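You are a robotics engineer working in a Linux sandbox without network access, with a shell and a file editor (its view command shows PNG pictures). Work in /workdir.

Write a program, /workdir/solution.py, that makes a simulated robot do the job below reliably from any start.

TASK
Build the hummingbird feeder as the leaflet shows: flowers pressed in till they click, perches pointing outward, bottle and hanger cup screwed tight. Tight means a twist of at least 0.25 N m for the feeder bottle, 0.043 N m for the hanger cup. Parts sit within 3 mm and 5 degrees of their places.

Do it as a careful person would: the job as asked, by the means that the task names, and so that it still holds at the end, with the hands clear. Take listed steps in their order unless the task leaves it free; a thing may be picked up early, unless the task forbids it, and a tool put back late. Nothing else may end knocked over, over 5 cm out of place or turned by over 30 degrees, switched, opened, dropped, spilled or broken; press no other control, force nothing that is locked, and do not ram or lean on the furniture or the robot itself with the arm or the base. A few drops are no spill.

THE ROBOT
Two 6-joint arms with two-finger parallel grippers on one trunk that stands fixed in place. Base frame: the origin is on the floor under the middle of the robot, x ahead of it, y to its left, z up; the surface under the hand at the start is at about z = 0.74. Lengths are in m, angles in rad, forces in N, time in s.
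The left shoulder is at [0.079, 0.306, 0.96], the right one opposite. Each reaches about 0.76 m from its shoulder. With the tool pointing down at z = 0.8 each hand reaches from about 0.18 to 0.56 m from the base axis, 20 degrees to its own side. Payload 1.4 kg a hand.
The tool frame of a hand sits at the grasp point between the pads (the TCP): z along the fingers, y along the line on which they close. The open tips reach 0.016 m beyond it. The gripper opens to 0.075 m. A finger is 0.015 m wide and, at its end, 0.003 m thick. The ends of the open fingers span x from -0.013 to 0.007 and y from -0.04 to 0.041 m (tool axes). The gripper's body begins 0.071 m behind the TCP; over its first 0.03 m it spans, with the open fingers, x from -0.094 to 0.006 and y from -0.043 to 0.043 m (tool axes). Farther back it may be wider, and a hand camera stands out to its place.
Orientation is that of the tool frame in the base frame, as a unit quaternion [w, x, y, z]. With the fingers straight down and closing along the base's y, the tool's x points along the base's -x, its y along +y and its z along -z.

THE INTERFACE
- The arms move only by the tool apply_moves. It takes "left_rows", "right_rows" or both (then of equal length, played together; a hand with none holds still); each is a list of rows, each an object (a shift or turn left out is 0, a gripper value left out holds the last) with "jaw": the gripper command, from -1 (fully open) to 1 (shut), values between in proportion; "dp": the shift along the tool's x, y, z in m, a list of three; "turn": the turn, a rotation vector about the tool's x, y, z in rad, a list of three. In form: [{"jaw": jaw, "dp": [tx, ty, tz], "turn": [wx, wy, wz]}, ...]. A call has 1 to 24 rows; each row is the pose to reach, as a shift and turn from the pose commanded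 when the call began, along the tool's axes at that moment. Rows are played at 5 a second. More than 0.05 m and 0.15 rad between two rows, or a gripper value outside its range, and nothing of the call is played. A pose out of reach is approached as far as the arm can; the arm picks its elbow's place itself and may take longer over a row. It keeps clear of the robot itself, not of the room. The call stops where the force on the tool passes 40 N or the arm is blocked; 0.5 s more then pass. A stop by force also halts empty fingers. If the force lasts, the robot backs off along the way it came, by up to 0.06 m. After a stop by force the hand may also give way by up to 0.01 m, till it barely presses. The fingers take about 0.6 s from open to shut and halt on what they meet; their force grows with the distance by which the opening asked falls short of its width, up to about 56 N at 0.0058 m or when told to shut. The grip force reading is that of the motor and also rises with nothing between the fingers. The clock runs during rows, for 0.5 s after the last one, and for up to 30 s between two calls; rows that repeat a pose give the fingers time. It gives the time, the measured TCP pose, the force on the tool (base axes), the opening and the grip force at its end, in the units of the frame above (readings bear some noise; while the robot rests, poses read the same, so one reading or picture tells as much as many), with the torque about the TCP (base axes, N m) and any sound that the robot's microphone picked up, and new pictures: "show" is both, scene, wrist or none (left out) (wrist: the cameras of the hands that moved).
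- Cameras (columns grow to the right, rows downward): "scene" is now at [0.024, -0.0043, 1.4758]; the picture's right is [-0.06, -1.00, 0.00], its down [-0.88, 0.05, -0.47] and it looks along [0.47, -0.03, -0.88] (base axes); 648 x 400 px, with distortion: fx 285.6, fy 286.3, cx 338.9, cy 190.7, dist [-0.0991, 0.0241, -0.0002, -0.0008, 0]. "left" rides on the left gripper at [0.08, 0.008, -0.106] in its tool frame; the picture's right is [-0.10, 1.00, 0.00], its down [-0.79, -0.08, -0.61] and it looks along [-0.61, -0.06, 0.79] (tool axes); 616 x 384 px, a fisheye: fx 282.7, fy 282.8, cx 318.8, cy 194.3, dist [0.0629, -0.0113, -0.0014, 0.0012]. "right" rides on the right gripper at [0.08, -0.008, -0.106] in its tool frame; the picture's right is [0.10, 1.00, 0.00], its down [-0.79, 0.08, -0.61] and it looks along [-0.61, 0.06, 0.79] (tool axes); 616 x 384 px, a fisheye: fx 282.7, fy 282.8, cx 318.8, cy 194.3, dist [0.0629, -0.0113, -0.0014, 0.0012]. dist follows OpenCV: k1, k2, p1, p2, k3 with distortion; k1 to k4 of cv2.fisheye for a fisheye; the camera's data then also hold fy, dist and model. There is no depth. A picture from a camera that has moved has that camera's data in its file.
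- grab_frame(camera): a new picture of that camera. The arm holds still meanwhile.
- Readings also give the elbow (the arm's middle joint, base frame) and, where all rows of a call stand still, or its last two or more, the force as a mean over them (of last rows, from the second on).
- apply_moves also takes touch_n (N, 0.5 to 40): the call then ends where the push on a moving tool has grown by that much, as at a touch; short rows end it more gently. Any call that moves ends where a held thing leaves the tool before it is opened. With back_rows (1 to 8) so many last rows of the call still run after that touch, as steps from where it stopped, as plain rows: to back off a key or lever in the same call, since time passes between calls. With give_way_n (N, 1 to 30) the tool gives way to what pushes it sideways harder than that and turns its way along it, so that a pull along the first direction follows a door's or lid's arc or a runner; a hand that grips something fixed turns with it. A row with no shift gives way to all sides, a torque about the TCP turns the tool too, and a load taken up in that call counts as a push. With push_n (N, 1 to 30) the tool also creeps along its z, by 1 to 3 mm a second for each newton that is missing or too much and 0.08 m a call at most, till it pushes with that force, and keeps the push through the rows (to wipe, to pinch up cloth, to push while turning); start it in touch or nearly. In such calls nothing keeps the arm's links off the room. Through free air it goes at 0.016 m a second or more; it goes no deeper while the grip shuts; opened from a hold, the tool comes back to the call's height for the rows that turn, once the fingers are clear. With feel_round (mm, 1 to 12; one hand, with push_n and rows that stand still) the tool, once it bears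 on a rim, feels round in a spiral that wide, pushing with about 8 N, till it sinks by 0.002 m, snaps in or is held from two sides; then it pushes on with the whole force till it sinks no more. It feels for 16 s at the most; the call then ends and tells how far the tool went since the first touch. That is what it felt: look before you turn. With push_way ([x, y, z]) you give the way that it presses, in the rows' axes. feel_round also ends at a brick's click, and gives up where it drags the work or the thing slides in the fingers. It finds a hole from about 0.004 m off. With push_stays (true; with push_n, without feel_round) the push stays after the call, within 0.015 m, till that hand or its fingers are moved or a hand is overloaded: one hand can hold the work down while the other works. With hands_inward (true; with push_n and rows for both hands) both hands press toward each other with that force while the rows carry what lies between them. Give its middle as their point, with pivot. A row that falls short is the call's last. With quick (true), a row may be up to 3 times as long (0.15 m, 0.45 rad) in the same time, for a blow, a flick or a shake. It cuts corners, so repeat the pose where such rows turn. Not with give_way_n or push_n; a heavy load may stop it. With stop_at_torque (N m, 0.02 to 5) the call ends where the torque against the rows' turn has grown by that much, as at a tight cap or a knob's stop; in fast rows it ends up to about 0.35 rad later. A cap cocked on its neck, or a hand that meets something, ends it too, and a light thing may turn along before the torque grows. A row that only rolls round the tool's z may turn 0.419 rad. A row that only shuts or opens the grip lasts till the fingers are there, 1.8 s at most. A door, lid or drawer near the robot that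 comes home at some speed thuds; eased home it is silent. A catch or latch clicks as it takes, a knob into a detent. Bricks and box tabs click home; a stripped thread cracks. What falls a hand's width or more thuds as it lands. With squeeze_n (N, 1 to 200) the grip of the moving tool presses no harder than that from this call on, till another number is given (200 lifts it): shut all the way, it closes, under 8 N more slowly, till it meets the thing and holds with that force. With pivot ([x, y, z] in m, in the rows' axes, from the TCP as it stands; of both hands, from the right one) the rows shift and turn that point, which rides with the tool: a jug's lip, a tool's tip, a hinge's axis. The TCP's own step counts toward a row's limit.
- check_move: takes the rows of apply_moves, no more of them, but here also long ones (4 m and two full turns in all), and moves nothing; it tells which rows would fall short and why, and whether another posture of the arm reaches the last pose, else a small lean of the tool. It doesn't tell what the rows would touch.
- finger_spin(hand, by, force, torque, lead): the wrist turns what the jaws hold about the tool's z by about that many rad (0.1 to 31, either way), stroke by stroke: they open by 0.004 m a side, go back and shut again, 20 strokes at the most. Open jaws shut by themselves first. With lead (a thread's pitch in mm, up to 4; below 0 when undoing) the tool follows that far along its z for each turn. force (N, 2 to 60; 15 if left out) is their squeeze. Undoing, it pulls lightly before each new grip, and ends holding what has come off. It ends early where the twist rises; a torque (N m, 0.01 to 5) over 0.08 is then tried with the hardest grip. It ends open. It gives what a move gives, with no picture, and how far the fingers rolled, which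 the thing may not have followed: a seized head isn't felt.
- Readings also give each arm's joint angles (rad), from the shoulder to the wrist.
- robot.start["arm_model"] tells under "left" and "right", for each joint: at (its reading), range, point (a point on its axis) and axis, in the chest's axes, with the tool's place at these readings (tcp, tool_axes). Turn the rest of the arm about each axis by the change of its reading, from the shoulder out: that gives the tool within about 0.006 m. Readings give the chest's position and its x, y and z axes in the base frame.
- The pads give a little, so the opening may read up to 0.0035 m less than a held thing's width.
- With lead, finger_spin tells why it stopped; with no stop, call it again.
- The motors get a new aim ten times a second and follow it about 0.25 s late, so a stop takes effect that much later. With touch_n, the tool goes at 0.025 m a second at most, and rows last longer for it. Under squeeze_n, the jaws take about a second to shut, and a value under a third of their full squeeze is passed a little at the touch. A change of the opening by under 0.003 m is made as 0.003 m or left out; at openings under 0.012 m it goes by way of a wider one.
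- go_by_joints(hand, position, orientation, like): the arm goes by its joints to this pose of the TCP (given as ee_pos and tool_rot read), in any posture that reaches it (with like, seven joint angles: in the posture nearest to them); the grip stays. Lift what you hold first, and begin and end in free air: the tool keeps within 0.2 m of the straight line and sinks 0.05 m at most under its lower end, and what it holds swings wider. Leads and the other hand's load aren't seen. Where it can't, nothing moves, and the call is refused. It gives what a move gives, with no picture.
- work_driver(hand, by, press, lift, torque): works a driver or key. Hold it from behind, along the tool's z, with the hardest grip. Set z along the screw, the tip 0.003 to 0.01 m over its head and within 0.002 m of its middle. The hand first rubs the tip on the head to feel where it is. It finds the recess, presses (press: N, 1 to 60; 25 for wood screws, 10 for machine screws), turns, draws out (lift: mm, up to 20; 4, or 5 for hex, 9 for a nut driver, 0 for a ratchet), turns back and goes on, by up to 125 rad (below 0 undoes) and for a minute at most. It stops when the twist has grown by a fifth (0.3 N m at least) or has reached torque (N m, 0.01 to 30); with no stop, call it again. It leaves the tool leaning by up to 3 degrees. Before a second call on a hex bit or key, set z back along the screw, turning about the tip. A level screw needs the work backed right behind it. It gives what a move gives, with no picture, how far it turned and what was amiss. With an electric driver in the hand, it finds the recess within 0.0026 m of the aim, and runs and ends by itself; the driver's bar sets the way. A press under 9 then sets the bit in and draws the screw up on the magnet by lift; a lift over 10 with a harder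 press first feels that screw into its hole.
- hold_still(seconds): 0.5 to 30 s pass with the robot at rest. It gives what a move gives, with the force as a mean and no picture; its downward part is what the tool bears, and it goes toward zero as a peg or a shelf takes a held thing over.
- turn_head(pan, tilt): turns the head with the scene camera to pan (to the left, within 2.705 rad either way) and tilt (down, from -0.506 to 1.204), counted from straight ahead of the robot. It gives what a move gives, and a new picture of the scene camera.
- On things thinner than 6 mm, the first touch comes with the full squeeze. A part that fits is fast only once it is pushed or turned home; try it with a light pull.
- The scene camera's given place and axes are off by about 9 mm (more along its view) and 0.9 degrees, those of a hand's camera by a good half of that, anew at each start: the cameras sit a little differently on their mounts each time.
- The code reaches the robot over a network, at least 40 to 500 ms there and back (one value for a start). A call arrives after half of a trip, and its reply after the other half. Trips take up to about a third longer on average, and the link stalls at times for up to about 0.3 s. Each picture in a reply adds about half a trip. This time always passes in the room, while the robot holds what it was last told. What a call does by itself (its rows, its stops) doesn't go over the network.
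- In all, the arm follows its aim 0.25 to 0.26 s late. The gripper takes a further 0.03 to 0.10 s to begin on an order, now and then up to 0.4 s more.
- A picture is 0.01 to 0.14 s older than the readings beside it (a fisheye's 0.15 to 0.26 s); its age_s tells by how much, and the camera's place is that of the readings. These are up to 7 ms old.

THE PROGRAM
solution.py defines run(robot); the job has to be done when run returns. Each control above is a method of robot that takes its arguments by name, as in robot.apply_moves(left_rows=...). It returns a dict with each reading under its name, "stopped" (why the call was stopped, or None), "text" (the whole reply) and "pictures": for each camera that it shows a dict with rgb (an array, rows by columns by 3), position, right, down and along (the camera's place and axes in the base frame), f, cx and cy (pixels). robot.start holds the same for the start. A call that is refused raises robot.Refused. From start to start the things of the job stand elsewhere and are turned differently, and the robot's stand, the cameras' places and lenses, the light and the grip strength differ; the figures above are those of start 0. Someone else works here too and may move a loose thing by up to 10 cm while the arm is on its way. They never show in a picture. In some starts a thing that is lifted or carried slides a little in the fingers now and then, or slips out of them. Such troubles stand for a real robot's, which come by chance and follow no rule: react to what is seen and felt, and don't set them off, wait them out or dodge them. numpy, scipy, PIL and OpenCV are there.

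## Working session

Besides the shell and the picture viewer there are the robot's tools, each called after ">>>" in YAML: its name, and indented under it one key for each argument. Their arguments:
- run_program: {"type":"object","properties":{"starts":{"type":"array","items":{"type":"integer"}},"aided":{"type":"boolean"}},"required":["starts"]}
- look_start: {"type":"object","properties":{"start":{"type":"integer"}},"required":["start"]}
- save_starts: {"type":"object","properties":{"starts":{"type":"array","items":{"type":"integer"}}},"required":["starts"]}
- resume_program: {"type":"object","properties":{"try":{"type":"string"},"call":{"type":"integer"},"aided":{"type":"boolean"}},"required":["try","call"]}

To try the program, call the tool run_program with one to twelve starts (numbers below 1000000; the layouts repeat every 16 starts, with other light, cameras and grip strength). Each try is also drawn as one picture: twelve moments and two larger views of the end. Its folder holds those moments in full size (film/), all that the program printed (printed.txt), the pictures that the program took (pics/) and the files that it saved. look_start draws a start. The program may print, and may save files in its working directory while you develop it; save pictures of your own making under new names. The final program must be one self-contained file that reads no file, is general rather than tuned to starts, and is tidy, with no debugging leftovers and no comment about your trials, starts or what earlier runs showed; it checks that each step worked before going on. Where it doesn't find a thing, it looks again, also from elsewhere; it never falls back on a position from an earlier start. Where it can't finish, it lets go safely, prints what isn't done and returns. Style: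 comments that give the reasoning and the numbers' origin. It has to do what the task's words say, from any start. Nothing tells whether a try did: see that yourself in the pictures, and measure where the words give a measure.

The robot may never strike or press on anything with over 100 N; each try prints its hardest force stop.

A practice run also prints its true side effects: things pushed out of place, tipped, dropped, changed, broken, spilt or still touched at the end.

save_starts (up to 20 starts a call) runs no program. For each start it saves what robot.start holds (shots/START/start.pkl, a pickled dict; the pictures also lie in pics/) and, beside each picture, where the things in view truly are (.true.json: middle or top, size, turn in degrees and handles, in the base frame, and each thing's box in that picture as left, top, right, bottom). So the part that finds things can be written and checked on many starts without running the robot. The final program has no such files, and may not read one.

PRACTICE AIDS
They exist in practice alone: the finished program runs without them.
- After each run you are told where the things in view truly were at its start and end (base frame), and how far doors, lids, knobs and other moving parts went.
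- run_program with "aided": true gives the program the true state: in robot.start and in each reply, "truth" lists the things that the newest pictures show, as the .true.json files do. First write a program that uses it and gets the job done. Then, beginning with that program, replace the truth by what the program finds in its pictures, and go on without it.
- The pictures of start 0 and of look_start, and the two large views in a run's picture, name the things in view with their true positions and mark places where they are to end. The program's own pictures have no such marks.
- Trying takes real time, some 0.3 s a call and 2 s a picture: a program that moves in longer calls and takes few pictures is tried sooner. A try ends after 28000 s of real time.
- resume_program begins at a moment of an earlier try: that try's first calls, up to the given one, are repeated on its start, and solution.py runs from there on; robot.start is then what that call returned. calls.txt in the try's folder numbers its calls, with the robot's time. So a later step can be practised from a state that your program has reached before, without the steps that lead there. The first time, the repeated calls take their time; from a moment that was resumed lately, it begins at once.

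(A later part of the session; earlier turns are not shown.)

```bash
cd /workdir/dev; sed -n 1901,2330p sol.py
```

```text
        return out

    def all_picks(self, things):
        """The picks of the first tier that has any that have not failed yet, cheapest first."""
        for tier in TIERS:
            picks = sorted((pick for thing in things for arm in self.arms for pick in self.picks(arm, thing, *tier)),
                           key=lambda pick: pick.cost)
            if any(pick.thing.trouble(pick.arm)[pick.index] < 4 for pick in picks):
                break
        return picks

    def puts(self, arm, thing, grips, widths, seats):
        """For each grip: what it costs to mount the thing with it, and the best of the seats (basin's frame)."""
        poses = (self.basin.pose() @ seats)[None] @ grips[:, None]
        flat = poses.reshape(-1, 4, 4)
        postures = arm.solve(np.concatenate([along(flat, [0, 0.015, BACK]), (shift(z=LIFT) @ flat)[:, None]], 1))
        openings = np.repeat(widths, len(seats)) + 7 * MM
        costs = awkwardness(postures, self.hand_clearance(arm, postures, openings, [thing])) + 5 * (1 + flat[:, 2, 2])
        # A camera that is nearly level with the part sees neither the seat nor, behind the collar, the part.
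        steepness = unit((flat @ arm.camera.value)[:, :3, 3] - flat[:, :3, 3])[:, 2]
        costs += np.where(steepness > 0.25, 8 * ramp(steepness, 0.5, 0.1), np.inf)
        costs = costs.reshape(len(grips), len(seats))
        if thing.kind.screwed:  # the seats run counterclockwise; the hand needs room to turn the other way
            blocked = np.isinf(costs).astype(int)
            costs += 0.5 * blocked.sum(1, keepdims=True) + 2 * sum(np.roll(blocked, k, 1) for k in (1, 2, 3))
        return costs.min(1), seats[costs.argmin(1)]

    def meetings(self, giver):
        postures = giver.solve(MEETINGS)
        good = leeway(postures) > 0.2
        centres, radii = arm_spheres(giver.joints.frames(postures[good]), 0.04)
        good[good] = np.minimum(self.clearance(centres, radii), from_refusal(giver, postures[good], 0.04)) > 0.9 * ROOM
        return MEETINGS[good], postures[good]

    def meeting(self, giver, thing, grip, other_grip, choices):
        """The cost of a hand-over between two grips, and the giver's posture for it."""
        taker, (poses, postures) = giver.other, choices
        parts = poses @ inverse(grip)
        takes = taker.solve(along(parts @ other_grip, [0, BACK]))
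        backs = giver.solve(poses @ shift(z=-BACK))
        # Low, and not over the basin, in case the part should drop.
        costs = (awkwardness(np.concatenate([takes, postures[:, None], backs[:, None]], 1), ROOM)
                 + (parts[:, 2, 3] - TABLE) / 0.12
                 + ramp(np.linalg.norm(parts[:, :2, 3] - self.basin.pose()[:2, 3], axis=1), 0.14, 0.08)
                 + 2 * ramp(parts[:, 0, 3] - self.edge, 0.08, 0))
        for k in np.argsort(costs)[:12]:
            if np.isinf(costs[k]):
                break
            centres, radii = arm_spheres(taker.joints.frames(takes[k]), FULL_OPENING)
            own_centres, own_radii = arm_spheres(giver.joints.frames(postures[k]), 0.04)
            links = len(LINK_SPHERES)
            apart = min(gaps(centres[:, -links:], radii[-links:], own_centres, own_radii).min(),
                        gaps(centres, radii, own_centres[-links:], own_radii[-links:]).min())
            points = apply(parts[k], thing.shape.skin(8 * MM)[0])
            if min(apart, self.clearance(centres, radii, [thing]).min(), self.clearance(points, 0.005, [thing]),
                   from_refusal(taker, takes[k], FULL_OPENING).min()) > 0.9 * ROOM:
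                return costs[k], postures[k]
        return np.inf, None

    @staticmethod
    def share(grip, width, other_grips, other_widths):
        """The gap between two hands on one part: both shut, as the second comes open, and as the first leaves open."""
        out = []
        for other, other_width in zip(inverse(grip) @ other_grips, other_widths):
            least = -1.0
            if other[2, 2] < 0.55:  # nearer to parallel than this, the grippers' bodies always meet
                shut, other_shut = hand_spheres(width), hand_spheres(other_width)
                least = gaps(apply(other, other_shut[:, :3]), other_shut[:, 3], shut[:, :3], shut[:, 3]).min()
                for first, second, pose in ((width, other_width + 11 * MM, other),
                                            (other_width, width + 8 * MM, inverse(other))):
                    still, moving = hand_spheres(first), hand_spheres(second)
                    if least > 0:
                        centres = apply(along(pose, [0, 0.01, 0.022]), moving[:, :3])
                        least = min(least, gaps(centres, moving[:, 3], still[:, :3], still[:, 3]).min())
            out.append(least)
        return np.array(out)

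    def onward(self, giver, thing, grip, width, goals, depth):
        """The cheapest way on from a grip by hand-overs: its cost, the taker's grip and the giver's posture.

        goals: for each arm, what it costs to mount the thing with each grip.
        """
        taker, grips = giver.other, thing.kind.grips
        costs = goals[taker].copy() if depth == 1 else grips.costs.copy()
        usable = np.flatnonzero(np.isfinite(costs))
        between = self.share(grip, width, grips.poses[usable], grips.widths[usable])
        tightness = 3 * ramp(between, 7 * MM, 1.5 * MM) + 4 * ramp(between, 3 * MM, 0)
        costs[usable] += np.where(between > 0, tightness, np.inf)
        best = np.inf, None, None
        for k in np.argsort(costs)[:8 if depth == 1 else 25]:
            if costs[k] + HANDOVER * depth >= best[0]:
                break
            cost, posture = self.meeting(giver, thing, grip, grips.poses[k], self.choices[giver])
            if depth > 1 and np.isfinite(cost):
                cost += self.onward(taker, thing, grips.poses[k], grips.widths[k], goals, depth - 1)[0]
            best = min(best, (costs[k] + cost + HANDOVER, k, posture), key=lambda way: way[0])
        return best

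    def goals(self, thing, seats):
        """What it costs each arm to mount a thing with each of its grips."""
        grips, costs = thing.kind.grips, {}
        self.choices = {arm: self.meetings(arm) for arm in self.arms}
        for arm in self.arms:
            costs[arm] = np.full(len(grips.poses), np.inf)
            some = grips.mounts
            costs[arm][some] = self.puts(arm, thing, grips.poses[some], grips.widths[some], seats)[0]
        self.mounter = min(self.arms, key=lambda arm: costs[arm].min())
        return costs

    def plan(self, things, goals):
        """The pick that leads to mounting one of the things most easily.

        Failing that, any pick: the part is then laid down again, nearer to the hand that can mount it.
        """
        floor, picks = min(costs.min() for costs in goals.values()), self.all_picks(things)
        if np.isinf(floor) or not picks:
            return None
        least, best = min(((pick.cost + goals[pick.arm][pick.index], pick) for pick in picks), key=lambda way: way[0])
        for depth, count in ((1, 60), (2, 6)):
            fitting = [pick for pick in picks if np.isfinite(goals[pick.arm.other if depth == 1 else pick.arm]).any()]
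            for pick in fitting[:count] if depth == 1 or np.isinf(least) else ():
                if pick.cost + HANDOVER * depth + floor + 1 < least:
                    cost = pick.cost + self.onward(pick.arm, pick.thing, pick.grip, pick.width, goals, depth)[0]
                    least, best = min((least, best), (cost, pick), key=lambda way: way[0])
        return best


# ---------------------------------------------------------------- taking, handing over, inserting

# Allowed misses, along and about the tool's axes before a grip, and a part's over its hole: about the least that
# the sticky joints can settle to, and within what the pads and the chamfers make up for.
FOR_GRIP = spread((1.2 * MM, 0.8 * MM, 1.2 * MM), 0.04)
FOR_FIT = spread((0.6 * MM, 0.6 * MM, 1.5 * MM), (0.02, 0.02, 0.012))
COAXING = 4  # N: enough for a chamfer to take hold, too little to tilt a part in the fingers


class Hole:
    """Where a hole's mouth truly is, from where it is seen, as weighted guesses.

    One camera is least sure of the depth along its line of sight.  So the height at which a part
    meets the rim also tells to which side the hole lies.
    """
    CATCH = 1.5 * MM  # the chamfers draw a part in from this far

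    def __init__(self, chance, sight):
        # The scatter of the cameras' estimate, and more along the line of sight if only one camera sees.
        self.places = (chance.standard_t(5, (600, 3)) * [1.1 * MM, 1.1 * MM, 0.7 * MM]
                       + chance.normal(0, 2 * MM, (600, 1)) * sight)
        self.odds, self.guess = np.ones(len(self.places)), np.zeros(2)

    def missed(self, touch):
        flat = self.places[:, :2]
        self.odds *= 0.15 + ramp(np.linalg.norm(flat - touch[:2], axis=1), 0.6 * self.CATCH, 1.4 * self.CATCH)
        self.odds *= 0.3 + np.exp(-((self.places[:, 2] - touch[2]) / (1.7 * MM)) ** 2)
        self.guess = flat[((np.linalg.norm(flat[:, None] - flat, axis=2) < self.CATCH) @ self.odds).argmax()]


class Handling(Planner):
    def sight(self, arm, thing):
        """A new view of a thing.  If it does not show from here, the arm looks from elsewhere and comes back."""
        posture, ways = arm.q, []
        while not self.observe(arm.view(), thing):
            ways.append(unit(thing.middle() - arm.camera.pose()[:3, 3]))
            if len(ways) == 3:
                raise Failed(f"the {arm.side} camera does not find the {thing.kind.name}")
            self.post(arm, thing.middle(), ways, without=[thing])
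        if ways:
            self.go(arm, posture)

    def reach_for(self, arm, thing, grip, opening):
        """Bring the open fingers round a thing, looking at it on the way."""
        planned = thing.pose() @ grip
        arm.set_jaw(opening)
        before, there = arm.solve(along(planned, [BACK, -0.003]))
        self.go(arm, before, [there])
        self.sight(arm, thing)
        for back, tries, allowed in ((0.018, 2, 6 * MM), (0, 5, 4 * MM)):
            target = thing.pose() @ grip
            leave = 1 if thing.parent is None and thing.kind is not BOTTLE else 2  # loose parts lie in tight spots
            if distance_between(target, planned) > leave * 6 * MM or angle_between(target, planned) > leave * 0.12:
                raise Changed(f"the {thing.kind.name} is not where it was")
            arm.glide(target @ shift(z=-back))
            arm.settle(np.eye(4), target @ shift(z=-back), FOR_GRIP, tries)
            if distance_between(arm.pose() @ shift(z=back), target) > allowed:
                raise Failed(f"the {arm.side} hand does not get to the {thing.kind.name}")
            if back:
                self.observe(arm.view(), thing)

    def move_clear(self, arm, ways):
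        """The first that the arm can do of these moves (back along the fingers, upward)."""
        for back, up in ways:
            pose = shift(z=up) @ arm.pose() @ shift(z=-back)
            if leeway(arm.line_to(pose, 4)).min() > 0:
                return arm.glide(pose, 0.005)

    def back_off(self, arm):
        self.move_clear(arm, ((BACK, 0), (BACK / 2, LIFT / 2), (0, LIFT), (BACK / 3, 0)))

    def close_on(self, arm, thing, width):
        arm.relax()
        arm.set_jaw(0, squeeze_n=thing.kind.squeeze)
        arm.span = width
        if not arm.gripping() or arm.width > 1.1 * width + 2.5 * MM:  # over its corners a part is up to a tenth wider
            raise Failed(f"the {arm.side} fingers have not closed on the {thing.kind.name}")

    def hold(self, arm, thing, grip):
        """The closing pads shift and turn a part a little; the next picture shows how."""
        thing.put(arm.hand, thing.pose(), spread((1 * MM, 2 * MM, 1 * MM), 0.08), SLACK_HELD)
        arm.held, arm.grip = thing, grip

    def open_up(self, arm):
        """Open a little; first the springs are unwound, or the hand would jump."""
        arm.relax()
        arm.set_jaw(max(arm.span, arm.width) + 8 * MM)
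        arm.held = None

    def grasp(self, pick):
        """Close a hand on a thing.  A pick that fails is remembered, so that others are tried first."""
        try:
            self.make_room(pick.arm, pick.thing.middle())
            self.reach_for(pick.arm, pick.thing, pick.grip, pick.opening)
            self.close_on(pick.arm, pick.thing, pick.width)
        except Failed as mishap:
            if not isinstance(mishap, Changed):
                pick.thing.failed.append(pick)
            raise

    def take(self, pick):
        self.grasp(pick)
        self.hold(pick.arm, pick.thing, pick.index)
        pick.arm.glide(lift_off(pick.thing) @ pick.arm.pose(), 0.005)
        self.observe(pick.arm.view(), pick.thing)

    def hand_over(self, giver, k, posture):
        thing, taker = giver.held, giver.other
        grips = thing.kind.grips
        self.park(taker)
        self.go(giver, posture)
        self.observe(giver.view(), thing)
        giver.hand.loosen(spread(2.5 * MM, 0.015))  # the arms were only calibrated against each other near the table
        self.reach_for(taker, thing, grips.poses[k], grips.widths[k] + 11 * MM)
        self.close_on(taker, thing, grips.widths[k])
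        self.hold(taker, thing, k)
        self.open_up(giver)
        self.back_off(giver)
        self.observe(taker.view(), thing)

    def bring(self, thing, seats):
        """Hand a held part over until a hand can mount it; gives that arm and the seat."""
        goals = self.goals(thing, seats)
        for _ in range(4):
            arm = self.left if self.left.held is thing else self.right
            grip, cost, seat = inverse(thing.value), np.inf, None
            if thing.kind.grips.mounts[arm.grip]:
                (cost,), (seat,) = self.puts(arm, thing, grip[None], np.array([arm.span]), seats)
                goals[arm][arm.grip] = cost  # as it truly sits in the fingers; or it would be handed to and fro
            for depth in (1, 2):
                other_cost, k, posture = self.onward(arm, thing, grip, arm.span, goals, depth)
                if np.isfinite(min(cost, other_cost)):
                    break
            else:
                break
            if cost < other_cost + 1:
                return arm, seat
            self.hand_over(arm, k, posture)
        raise Failed(f"no hand can mount the {thing.kind.name} as it is held")

    def exposure(self, places, radius):
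        """A cost for laying a part where it could tumble off the table, or be in the way at the basin."""
        # The table reaches at least as far to the left as what stands on it.
        end = max(thing.middle()[1] + thing.shape.radius for thing in self.things if thing.known and not thing.parent)
        apart = np.linalg.norm(places[:, :2] - self.basin.middle()[:2], axis=1) - self.basin.shape.radius
        return 15 * ramp(np.min([places[:, 0] - self.edge, end - places[:, 1], apart], 0) - radius, 0.07, -0.02)

    def lay_down(self, arm):
        """Put the held part on a free spot of the table, as low-lying as the grip allows."""
        thing = arm.held
        skin, radius = thing.shape.skin(8 * MM)[0], thing.shape.radius
        spots = combos(shift(self.edge + np.array([0.08, 0.12, 0.16, 0.2])), shift(y=np.arange(-0.42, 0.43, 0.04)))
        centres = spots[:, None, :3, 3] + [0, 0, TABLE + 0.02]
        spots = spots[self.clearance(centres, min(radius, 0.03), table=False) > 0.9 * ROOM]
        tilts = combos(turn(Y, np.array([0, -30, 30, -60]) * DEG), turn(X, np.array([0, -30, 30]) * DEG), DOWN)
        turns = combos(turn(Z, circle(8)), np.vstack([tilts, frame(arm.pose()[None, :3, :3])]), thing.value)
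        points = apply(turns, skin)
        middles, heights = points.mean(1), points[..., 2].min(1)
        parts = combos(spots, shift(-middles[:, 0], -middles[:, 1], TABLE + 2 * MM - heights) @ turns)
        hands = parts @ inverse(thing.value)
        postures = arm.solve(np.concatenate([along(hands, [0, BACK]), (shift(z=LIFT) @ hands)[:, None]], 1))
        costs = (self.exposure(spots[:, :3, 3], radius)[:, None] + (middles[:, 2] - heights) / 0.004).ravel()
        costs += (awkwardness(postures, ROOM) + hands[:, 2, 2] + self.chance.uniform(0, 0.5, len(hands))
                  + np.linalg.norm(hands[:, :3, 3] - [0.36, -0.2 * self.mounter.sign, TABLE], axis=1) / 0.1)
        ranked = np.argsort(costs)[:min(3000, np.isfinite(costs).sum())]
        ranked = ranked[self.clearance(apply(parts[ranked], skin[::3]), 0.0, table=False) > 0.9 * ROOM][:600]
        self.park(arm.other)
        clear = (k for k in ranked
                 if self.hand_clearance(arm, postures[k][None], np.array([arm.span + 8 * MM]), [thing])[0] > 3 * MM)
        for k in islice(clear, 12):
            corners = self.route(arm, postures[k, 2])
            if corners:
                arm.travel(corners)
                arm.glide(hands[k], 0.005)
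                self.open_up(arm)
                thing.lose()  # it may tumble
                return self.back_off(arm)
        raise Failed(f"there is no room to lay the {thing.kind.name} down")

    def watch(self, arms, thing):
        """Views of a part and the basin from these arms; gives those of the two that were seen.

        Only the first arm, which is near, is trusted to find the part afresh.
        """
        views = [(arm.view(), MOVED if arm is arms[0] else 0) for arm in arms]
        return {one for view, reach in views
                for one, far in ((self.basin, MOVED), (thing, reach)) if self.observe(view, one, far)}

    def spot(self, arm, point, ways):
        """Post the other arm's camera across these lines of sight, where it can, and add its own to them.

        Gives the arms that see.
        """
        other = arm.other
        try:
            self.post(other, point, ways, 0.2, without=self.family(self.basin))
        except Failed:
            return [arm]
        ways.append(unit(point - other.camera.pose()[:3, 3]))
        return [arm, other]

    def over(self, thing, seat):
        """Where a part is, in the frame of a seat on the basin."""
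        return (inverse(self.basin.pose() @ seat) @ thing.pose())[:3, 3]

    def plunge(self, arm, step, seat):
        """Down through the mouth; where the part stops, a light push lets its chamfer centre it."""
        thing = arm.held
        for height in np.arange(step.mouth - 0.007, step.inside - 0.008, -0.006):
            arm.glide(self.basin.pose() @ seat @ shift(z=height) @ inverse(thing.value), 0.003)
            if self.over(thing, seat)[2] > max(height + 0.002, step.inside):
                arm.press(thing.middle(), -COAXING * Z)
            if not step.inside < self.over(thing, seat)[2] < height + 0.002:
                return

    def insert(self, arm, step, seat):
        """Get the held part into the mouth of its seat on the basin, trying round the place that the pictures show."""
        thing, planned = arm.held, self.basin.pose()
        mouth = planned @ seat @ shift(z=step.mouth)

        def look(watchers):
            seen = self.watch(watchers, thing)
            if not arm.gripping():
                raise Failed(f"the {thing.kind.name} has slipped out of the fingers")
            if distance_between(self.basin.pose(), planned) > 0.02 or angle_between(self.basin.pose(), planned) > 0.25:
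                raise Changed("the basin is not where it was")
            return seen

        self.make_room(arm, self.basin.middle())
        above, pressed = arm.solve(mouth @ shift(z=[0.018, -0.015 - step.mouth]) @ inverse(thing.value))
        self.go(arm, above, [pressed])
        watchers, ways = [arm], [unit(mouth[:3, 3] - arm.camera.pose()[:3, 3])]
        seen = look(watchers)
        # The bottle and the cup hide their ends from their own hand's camera, and the cover may hide the basin.
        for count in range(3):
            if self.basin not in seen or (thing.kind.screwed and count < 2):
                watchers = self.spot(arm, mouth[:3, 3] + 0.01 * Z, ways)
                seen |= look(watchers)
        if self.basin not in seen:
            raise Failed("neither camera finds the basin")
        hole = Hole(self.chance, ways[0] @ mouth[:3, :3] * (len(watchers) == 1))
        for attempt in range(14):
            if attempt % 5 == 4:
                watchers = self.spot(arm, mouth[:3, 3] + 0.01 * Z, ways)
                look(watchers)
            if not arm.allowed([pressed]):  # the robot would stop this arm short of the other
                self.park(arm.other)
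                watchers = [arm]
            aimed = seat @ shift(*hole.guess)
            arm.glide(self.basin.pose() @ aimed @ shift(z=step.mouth + 0.005) @ inverse(thing.value), 0.005)
            look(watchers)
            arm.settle(thing.value, self.basin.pose() @ aimed @ shift(z=step.mouth + 0.003), FOR_FIT, 3)
            self.plunge(arm, step, aimed)
            look(watchers)
            place, down = self.over(thing, seat), arm.pose()
            if self.clicked() or (place[2] < step.inside and np.hypot(*place[:2]) < 5 * MM):
                return
            if place[2] > step.mouth + 0.009:
                raise Failed(f"something is in the way of the {thing.kind.name}")
            hole.missed(place - step.mouth * Z)
            arm.glide(shift(z=step.mouth + 0.007 - place[2]) @ down, 0.005)
            # If the basin's weight comes up with the part, its thread had caught after all.
            if thing.kind.screwed and arm.load() > thing.kind.weight + 0.6 * BASIN.weight:
                return arm.glide(down, 0.003)
        raise Failed(f"the {thing.kind.name} does not go into its seat")


# ---------------------------------------------------------------- sliding the basin

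SHOULDERS = np.array([[0.06, 0.3], [0.06, -0.3]])
PERCH_SEATS = turn(Z, THIRDS) @ shift(SOCKET_CIRCLE * MM, 0, 0.0034)
# Where the perches will be, and the fingers that set them.
APRON = apply(PERCH_SEATS, MM * np.array([[33, -21, 25], [33, 0, 25], [33, 21, 25],
                                          [0, -20, 25], [0, 20, 25]])).reshape(-1, 3)


class Sliding(Handling):
    """The basin is slid by one of its sockets to where the hands can work on it."""

    shunned = ()  # its poses at which the work has failed again and again

    def unease(self, poses, reach, apron):
        """A cost for each place of the basin: 1 for each cm by which the nearer arm is farther off than reach."""
        radii = np.sort(np.linalg.norm(poses[:, None, :2, 3] - SHOULDERS, axis=2), 1)
        costs = 100 * np.maximum(radii[:, 0] - reach, 0) + 20 * np.maximum(radii[:, 1] - reach - 0.07, 0)
        # It also keeps from the table's edge, and far enough from the deck for a hand to turn over it.
        costs += 100 * np.maximum(max(self.edge + 0.08, DECK[0] + 0.175) - poses[:, 0, 3], 0) ** 0.7
        for pose in self.shunned:
            costs += 5 * ramp(distance_between(poses, pose) / 0.06 + angle_between(poses, pose) / 0.8, 1, 0)
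        if apron:
            costs += 8 * ramp(self.clearance(apply(poses, APRON), 0.0, self.family(self.basin), 0.03, False), 0.03, 0)
        return costs

    def slide_path(self, target):
        """The basin's poses straight to a target, or None if it would touch something on the way."""
        start = self.basin.pose()
        way, yaw = target[:3, 3] - start[:3, 3], to_twist(inverse(start) @ target)[5]
        length = np.linalg.norm(way) + 0.1 * abs(yaw)
        shares = eased(int(length / 0.008) + 3)
        poses = shift(*(shares[:, None] * way).T) @ start @ turn(Z, shares * yaw)
        points = np.vstack([apply(local, shape.skin(8 * MM)[0]) for shape, local in self.members(self.basin)])
        points = points[np.hypot(points[:, 0], points[:, 1]) > 0.052]  # only its wall, and what stands out of it
        gap = self.clearance(apply(poses[::2], points), 0.0, self.family(self.basin), table=False)
```

```bash
cd /workdir/dev; sed -n 2331,2747p sol.py
```

```text
        # From a tight spot it only has to gain room.
        needed = np.minimum(0.012, gap[0] - 2 * MM + 0.3 * length * shares[::2])
        return poses if (gap > needed).all() and gap[-1] > 0.012 else None

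    def plan_slide(self, reach, apron):
        """The best slide that is worth its trouble, as the pick and the basin's poses; or None."""
        start, steps = self.basin.pose(), np.arange(-12, 13) * 0.02
        targets = combos(shift(steps[:18]), shift(y=steps), start, turn(Z, np.array([0, -25, 25, -50, 50]) * DEG))
        costs = (self.unease(targets, reach, apron) + distance_between(targets, start) / 0.06
                 + angle_between(targets, start))
        worth = np.flatnonzero(costs < self.unease(start[None], reach, apron)[0] - 1.5)
        picks = self.all_picks([self.basin])[:30] if len(worth) else []
        for index in worth[np.argsort(costs[worth])][:600]:
            poses = self.slide_path(targets[index])
            for pick in picks if poses is not None else ():
                hands = np.concatenate([poses[::3] @ pick.grip, along(poses[-1] @ pick.grip, [0, BACK])])
                postures, openings = pick.arm.solve(hands)[None], np.array([pick.opening])
                if self.hand_clearance(pick.arm, postures, openings, self.family(self.basin))[0] > 4 * MM:
                    return pick, poses

    def bring_near(self, reach, apron):
        """Slide the basin, in up to three legs, while that gains anything."""
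        for _ in range(3):
            slide = self.plan_slide(reach, apron)
            if slide is None:
                return
            pick, poses = slide
            arm = pick.arm
            self.park(arm.other)
            self.grasp(pick)
            grip = inverse(self.basin.pose()) @ arm.pose()
            try:
                arm.follow(arm.solve_near(poses @ grip))
            finally:
                self.basin.stand(arm.pose() @ inverse(grip), 4 * MM)
            self.open_up(arm)
            self.back_off(arm)
            self.sight(arm, self.basin)


# ---------------------------------------------------------------- screwing

# Nothing but the table's friction holds the basin: it turns along at about 0.025 N m for each N that the hand
# pushes down.  So the push sets the twist, and no thread can be overdone.
RUNNING_PUSH = 7
SEATED = 0.1  # N m over the free-running twist: half of what that push allows, and four times the reading's noise
CHUNK, NUDGE = 22.5 * DEG, 9 * DEG  # the turns between two readings while the part runs down, and once it is seated


class Screwing(Sliding):
    """The hand turns about the thread's true axis, which the robot's own spin would miss by some degrees."""

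    def on_axis(self, headings, height):
        """Hand poses straight over the basin's middle, at a height over its foot."""
        basin = self.basin.pose()
        return basin @ shift(z=height) @ turn(Z, headings - heading(basin)) @ DOWN

    def height_of(self, arm):
        return (inverse(self.basin.pose()) @ arm.pose())[2, 3]

    def sweep(self, arm, height):
        """How far the hand can turn from where it is: clockwise, and back."""
        angles = np.arange(-48, 49) * 5 * DEG  # the wrist's whole range of 236 degrees, either way
        postures = arm.solve(self.on_axis(heading(arm.pose() @ DOWN) + angles, height))
        openings = np.full(len(angles), FULL_OPENING)
        good = self.hand_clearance(arm, postures[:, None], openings, self.family(self.basin)) > 5 * MM
        good[48] = True
        breaks = np.cumsum(~good)
        run = angles[good & (breaks == breaks[48])]
        return -run[0], run[-1]

    def swing(self, arm, angle, height):
        """The postures for a turn on the axis, clockwise, at up to 0.13 rad a row."""
        headings = heading(arm.pose() @ DOWN) - angle * eased(int(abs(angle) / 0.09) + 2)
        return arm.solve_near(self.on_axis(headings, height))

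    def turn_down(self, arm, angle, push):
        """Turn the gripped part while pushing it down; gives how far the hand has turned."""
        before, postures = arm.pose(), self.swing(arm, angle, self.height_of(arm))
        aims = arm.leading(postures) + arm.winding(np.vstack([postures, postures[-1:]]), before[:3, 3], -push * Z)
        arm.play(arm.spaced(aims))
        return to_twist(inverse(before) @ arm.pose())[5]

    def regrip(self, arm, thing, step):
        """Open, turn back as far as the arm can, and shut again."""
        thread, width = step.thread, arm.span
        arm.relax()
        arm.set_jaw(width + 20 * MM)
        back = (self.sweep(arm, thread.grip)[1] + 1e-6) // thread.facet * thread.facet
        if back == 0:
            raise Failed(f"the {arm.side} arm has no room to turn the {thing.kind.name}")
        goal = heading(arm.pose() @ DOWN) + back
        arm.follow(self.swing(arm, -back, thread.grip))
        self.observe(arm.view(), self.basin)
        arm.settle(np.eye(4), self.on_axis(goal, thread.grip), FOR_GRIP)
        self.close_on(arm, thing, width)

    def screw(self, arm, thing, step):
        """Run a part down its thread, which has caught as it was set on, and tighten it.

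        Tells whether that took about as many turns as the thread has.
        """
        # twists: the free-running readings, which begin at the wrist's friction.  firm: tightening strokes in a row.
        thread, twists, firm, room = step.thread, [0.03] * 5, 0, None
        while thing.turned < (thread.turns + 1.5) * 2 * np.pi:
            # Past the thread's length the basin must be turning along unfelt, on a slick spot.
            overrun = ramp(thing.turned / (2 * np.pi) - thread.turns, 0.1, 0.4)
            push = thread.pushes[firm - 1] if firm else RUNNING_PUSH * (1 + overrun)
            if room is None:
                room = self.sweep(arm, self.height_of(arm))[0]
                arm.press(arm.pose()[:3, 3], -push * Z)
            if room < NUDGE:
                self.regrip(arm, thing, step)
                room = None
                continue
            angle = min(room, NUDGE if firm else CHUNK)
            if firm:
                arm.set_jaw(0, squeeze_n=thread.squeeze)
                arm.press(arm.pose()[:3, 3], -push * Z)
            turned, room = self.turn_down(arm, angle, push), room - angle
            if not arm.gripping():
                raise Failed(f"the {thing.kind.name} has slipped out of the fingers")
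            rise = arm.twist - np.median(twists)
            if firm and rise > thread.twist:
                thing.loosen(spread((0, 0, thread.pitch * thread.turns / 3), 0))
                return thing.turned > 0.75 * thread.turns * 2 * np.pi
            firm = firm + 1 if rise > SEATED else 0
            if firm > len(thread.pushes):
                break
            if not firm:
                twists.append(arm.twist)
                thing.turned += turned
                height = thread.pitch * max(thread.turns - thing.turned / (2 * np.pi), 0)
                pose = self.basin.pose() @ step.seats[0] @ shift(z=height) @ turn(Z, heading(thing.value) - turned)
                thing.put(self.basin, pose, step.play, SLACK_MOUNTED)
        raise Failed(f"the {thing.kind.name} does not get tight")


# ---------------------------------------------------------------- the job

# One part to mount.  seats: its poses on the basin that are all the same place.  mouth: the height over the seat at
# which the two first meet.  inside: a height that it only gets to in its hole.  play: how freely it then sits.
# pushes (N): they rise till it clicks, if it is to click.
Step = namedtuple("Step", "name kind seats mouth inside play pushes clicks thread", defaults=((), False, None))
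# turns, pitch: from where it catches to its seat.  grip: the hand's height over the table.  facet: the turn between
# equal grips.  twist (N m): what is asked, and twice the reading's noise.  pushes, squeeze (N): for tightening.
Thread = namedtuple("Thread", "turns pitch grip facet twist pushes squeeze")

# Heights follow from the shapes; pitches and turns from how the hand sinks while it screws.  The pushes span the
# task's range for push fits as far as the arm's stop at 40 N allows.
SNUG = spread(0.25 * MM, 0.015)
COVER_STEPS = [Step("cover", COVER, shift(z=0.026) @ turn(Z, THIRDS), 0.0126, 0.0035,
                    spread((0.6 * MM, 0.6 * MM, 0.2 * MM), (0.003, 0.003, 0.015)), [6])]
FLOWER_STEPS = [Step(f"flower {k + 1}", FLOWER,
                     turn(Z, angle) @ shift(TUBE_CIRCLE * MM, 0, 0.0195) @ turn(Z, circle(12)),
                     0.0127, 0.004, SNUG, [8, 13, 18, 23, 28, 35], True) for k, angle in enumerate(THIRDS)]
PERCH_STEPS = [Step(f"perch {k + 1}", PERCH, seat[None], 0.018, 0.009, spread(0.3 * MM, (0.02, 0.02, 0.04)), [8, 14])
               for k, seat in enumerate(PERCH_SEATS)]
BOTTLE_STEPS = [Step("bottle", BOTTLE, shift(z=0.0228) @ turn(Z, circle(12)), 0.0158, 0.0133, spread(0.3 * MM, 0.005),
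                     thread=Thread(2.5, 4.3 * MM, 0.135, 45 * DEG, 0.25 + 0.07, [18, 21, 24, 27], 200))]
CUP_STEPS = [Step("hanger cup", CUP, shift(z=0.1588) @ turn(Z, circle(12)), 0.011, 0.008, SNUG,
                  thread=Thread(3, 1.5 * MM, 0.19, 5 * DEG, 0.043 + 0.07, [7, 9, 11], 20))]
# In the leaflet's order, each with how near to a shoulder the basin should stand for the hand to point straight down
# at its seats, and whether it needs room round it.
STAGES = [(COVER_STEPS, 0.48, False), (FLOWER_STEPS, 0.41, True), (PERCH_STEPS, 0.39, True),
          (BOTTLE_STEPS, 0.41, True), (CUP_STEPS, 0.41, True)]
STEPS = [step for steps, _, _ in STAGES for step in steps]


class Job(Screwing):
    def __init__(self, robot):
        super().__init__(robot)
        self.done, self.silent = {}, []  # the part in each finished step; the steps that have ended without their click
        self.setbacks = Failed, robot.Refused, ValueError  # the last comes from a fit or a plan that has no solution

    def loose(self, kind):
        return [thing for thing in self.things if thing.kind is kind and thing not in self.done.values()]

    def seat_of(self, thing, step):
        """The nearest of a step's seats; where any turn will do, turned as the part is."""
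        pose = inverse(self.basin.pose()) @ thing.pose()
        seat = step.seats[angle_between(step.seats, pose).argmin()]
        return self.basin.pose() @ (seat @ turn(Z, heading(inverse(seat) @ pose)) if len(step.seats) > 3 else seat)

    def off_seat(self, thing, step):
        """How a part lies from its seat: how far aside, how much higher, how much turned."""
        miss = inverse(self.seat_of(thing, step)) @ thing.pose()
        return np.linalg.norm(miss[:2, 3]), miss[2, 3], angle_between(miss, np.eye(4))

    def in_mouth(self, thing, step):
        aside, height, angle = self.off_seat(thing, step)
        return (thing.known and thing.kind is step.kind
                and aside < 3.5 * MM and height < step.inside and angle < 12 * DEG)

    def in_place(self, thing, step):
        """Within the task's 3 mm and, with a degree to spare, its 5 degrees."""
        aside, height, angle = self.off_seat(thing, step)
        return np.hypot(aside, height) < 3 * MM and angle < 4 * DEG

    def suppose_seated(self, thing, step):
        """Only the next pictures can tell how far down it has gone."""
        thing.put(self.basin, self.seat_of(thing, step), step.play + spread(3 * MM * Z, 0), SLACK_MOUNTED)

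    def seen_seated(self, thing, step, watchers, looks=3):
        """Whether a part is seen on its seat, by these arms or from other sides.  If no look shows it, it is lost."""
        ways, seen = [], False
        while True:
            if self.watch(watchers, thing) == {self.basin, thing}:
                seen = True
                if self.in_place(thing, step):
                    return True
            if len(ways) == looks:
                if not seen:
                    thing.lose()
                return False
            watchers = [self.nearer(thing.middle())]
            self.post(watchers[0], thing.middle(), ways, without=[thing])
            ways.append(unit(thing.middle() - watchers[0].camera.pose()[:3, 3]))

    def search_seats(self, steps):
        """A part that has been lost from sight may be sitting in a seat."""
        for step in steps:
            things = self.loose(step.kind)
            lost = [thing for thing in things if not thing.known]
            if lost and not any(self.in_mouth(thing, step) for thing in things):
                self.suppose_seated(lost[0], step)
                try:
                    self.seen_seated(lost[0], step, [], 2)
                except Blocked:
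                    lost[0].lose()

    def anchor(self):
        """Mounted parts sit at their seats, but for their play: a cover that has shifted must not mislead."""
        for step in STEPS:
            if step.name in self.done:
                thing = self.done[step.name]
                thing.put(self.basin, self.seat_of(thing, step), step.play, SLACK_MOUNTED)
        self.basin.loosen(spread(1 * MM, (0.002, 0.002, 0.02)))

    def leave_on_basin(self, arm, thing):
        """From now on a mishap must not lift the part: the basin would come along."""
        thing.put(self.basin, thing.pose(), spread(1.5 * MM, 0.04), SLACK_MOUNTED)
        arm.held = None

    def recover(self):
        """After a mishap: empty hands, clear of everything, and lost parts marked as such."""
        for arm in self.arms:
            if arm.held and not arm.gripping():
                arm.held.lose()
                arm.held = None
            elif arm.held and any(self.in_mouth(arm.held, step) for step in STEPS):
                self.leave_on_basin(arm, arm.held)
        for arm in sorted(self.arms, key=lambda arm: arm.held is not None):
            if arm.held:
                if self.room(arm, arm.q[None])[0] < 0.5 * ROOM:
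                    self.move_clear(arm, ((0, LIFT), (BACK / 2, LIFT / 2), (0, LIFT / 3)))
                self.lay_down(arm)
            else:
                if arm.jaw == 0:
                    self.open_up(arm)
                if self.room(arm, arm.q[None])[0] < 0.5 * ROOM:
                    self.back_off(arm)
        for arm in self.arms:
            arm.take_aim()

    def clear_way(self, things):
        """Lay a part down elsewhere that lies against the basin, or against one of these things."""
        points = np.vstack([apply(self.basin.pose(), APRON)]
                           + [apply(thing.pose(), thing.shape.skin(8 * MM)[0]) for thing in things if thing.known])
        hindering = [part for part in self.parts[1:] if part.known and not part.parent and part not in things
                     and part.shape.distance(apply(inverse(part.pose()), points), ROOM).min() < 0.9 * ROOM]
        for pick in self.all_picks(hindering)[:1]:
            self.take(pick)
            self.lay_down(pick.arm)
            self.search()

    def fetch(self, steps):
        """Get a part for one of these steps into a hand; gives that arm."""
        things = self.loose(steps[0].kind)
        goals = self.goals(things[0], np.concatenate([step.seats for step in steps]))
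        for attempt in range(5):
            pick = self.plan([thing for thing in things if thing.known], goals)
            if pick is None:
                break
            try:
                self.take(pick)
                return pick.arm
            except (Changed, Blocked):
                self.recover()
            except Failed:
                if pick.thing.parent is None:
                    pick.thing.lose()
                raise
        raise Failed(f"there is no way to take and mount a {steps[0].kind.name}")

    def set_in(self, steps):
        """Get the fingers on a part that is in the mouth of a seat; gives the arm, the part and the step."""
        self.sounds.clear()
        for thing, step in ((thing, step) for step in steps for thing in self.loose(step.kind)):
            if self.in_mouth(thing, step):  # left there by a mishap
                for pick in self.all_picks([thing]):
                    if thing.kind.grips.mounts[pick.index]:
                        self.grasp(pick)
                        return pick.arm, thing, step
                raise Failed(f"no hand gets at the {thing.kind.name} in its seat")
        thing, seats = self.fetch(steps).held, np.concatenate([step.seats for step in steps])
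        for attempt in range(4):
            arm, seat = self.bring(thing, seats)
            step = min(steps, key=lambda step: np.linalg.norm(step.seats[0, :3, 3] - seat[:3, 3]))
            self.anchor()
            try:
                self.insert(arm, step, seat)
                thing.turned = 0.0
                return arm, thing, step
            except Changed:
                pass
            except Blocked:
                self.park(arm.other)
                if attempt and len(seats) > 1:
                    seats = seats[(seats != seat).any((1, 2))]
        raise Failed(f"the {thing.kind.name} cannot be brought to its seat")

    def press_home(self, arm, thing, step):
        pose, seat = thing.pose(), self.seat_of(thing, step)
        # A peg that is turned in its socket jams.
        square = pose @ turn(Z, heading(inverse(pose) @ seat)) @ inverse(pose)
        arm.glide(shift(z=min(seat[2, 3] - pose[2, 3], 0)) @ square @ arm.pose(), 0.003)
        # With the part askew in the fingers, a new grip helps more than force; so the hard pushes come later.
        for push in step.pushes[:3 + 2 * self.silent.count(step.name)]:
            if self.clicked():
                break
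            if push > thing.kind.squeeze:  # the pads hold about as much as they squeeze
                arm.set_jaw(0, squeeze_n=50)
            arm.press(thing.middle(), -push * Z)

    def mount(self, steps):
        arm, thing, step = self.set_in(steps)
        self.leave_on_basin(arm, thing)
        # The aims lead far ahead of a pushing hand, and the robot would refuse those that come near its other arm.
        self.park(arm.other)
        if not step.thread:
            self.press_home(arm, thing, step)
        tight = step.thread and self.screw(arm, thing, step)
        self.open_up(arm)
        self.back_off(arm)
        self.suppose_seated(thing, step)
        if tight or self.clicked():  # a click, or the twist at the thread's end, tells more than any picture
            self.watch([arm], thing)
        else:
            if not self.seen_seated(thing, step, [arm]):
                raise Failed(f"the {thing.kind.name} is not on its seat")
            # If it stays silent under the hardest push too, it has clicked unheard.
            if step.clicks and (self.silent.count(step.name) < 2 or self.sounds):
                self.silent.append(step.name)
                raise Failed(f"the {thing.kind.name} has not clicked")
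        self.done[step.name] = thing

    def work_through(self, steps, reach, apron):
        """These steps, in any order among themselves."""
        mishaps, ready = 0, False
        while True:
            left = [step for step in steps if step.name not in self.done]
            if not left:
                return
            try:
                if not ready:
                    self.recover()
                    self.search_seats(left if mishaps else ())
                    self.search()
                    if mishaps % 3 == 2:
                        self.search_stands(self.loose(steps[0].kind))
                        self.clear_way(self.loose(steps[0].kind))
                    self.bring_near(reach, apron)
                    ready = True
                self.mount(left)
                mishaps, self.shunned = 0, ()
            except self.setbacks as mishap:
                print(f"Trying again: {mishap}.")
                mishaps, ready = mishaps + 1, False
                if mishaps == 12:
                    raise
                if mishaps % 3 == 0:  # perhaps it goes better with the basin elsewhere
                    self.shunned += (self.basin.pose(),)

    def check_perches(self):
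        """They alone sit loosely, so they may have come out since."""
        self.anchor()
        for step in PERCH_STEPS:
            with suppress(Blocked):  # it was seen on its seat before
                if not self.seen_seated(self.done[step.name], step, []):
                    del self.done[step.name]

    def build(self):
        self.calibrate()
        for stage in STAGES:
            self.work_through(*stage)
        self.check_perches()
        self.work_through(*STAGES[2])

    def stand_clear(self):
        for _ in range(3):
            try:
                self.recover()
                return self.park(*self.arms)
            except self.setbacks as mishap:
                print(f"Trying again: {mishap}.")


def run(robot):
    job = Job(robot)
    try:
        job.build()
    except job.setbacks as mishap:
        print(f"Giving up: {mishap}.")
    job.stand_clear()
    undone = [step.name for step in STEPS if step.name not in job.done]
    print("Not done: " + ", ".join(undone) + "." if undone else "The feeder is built.")
```

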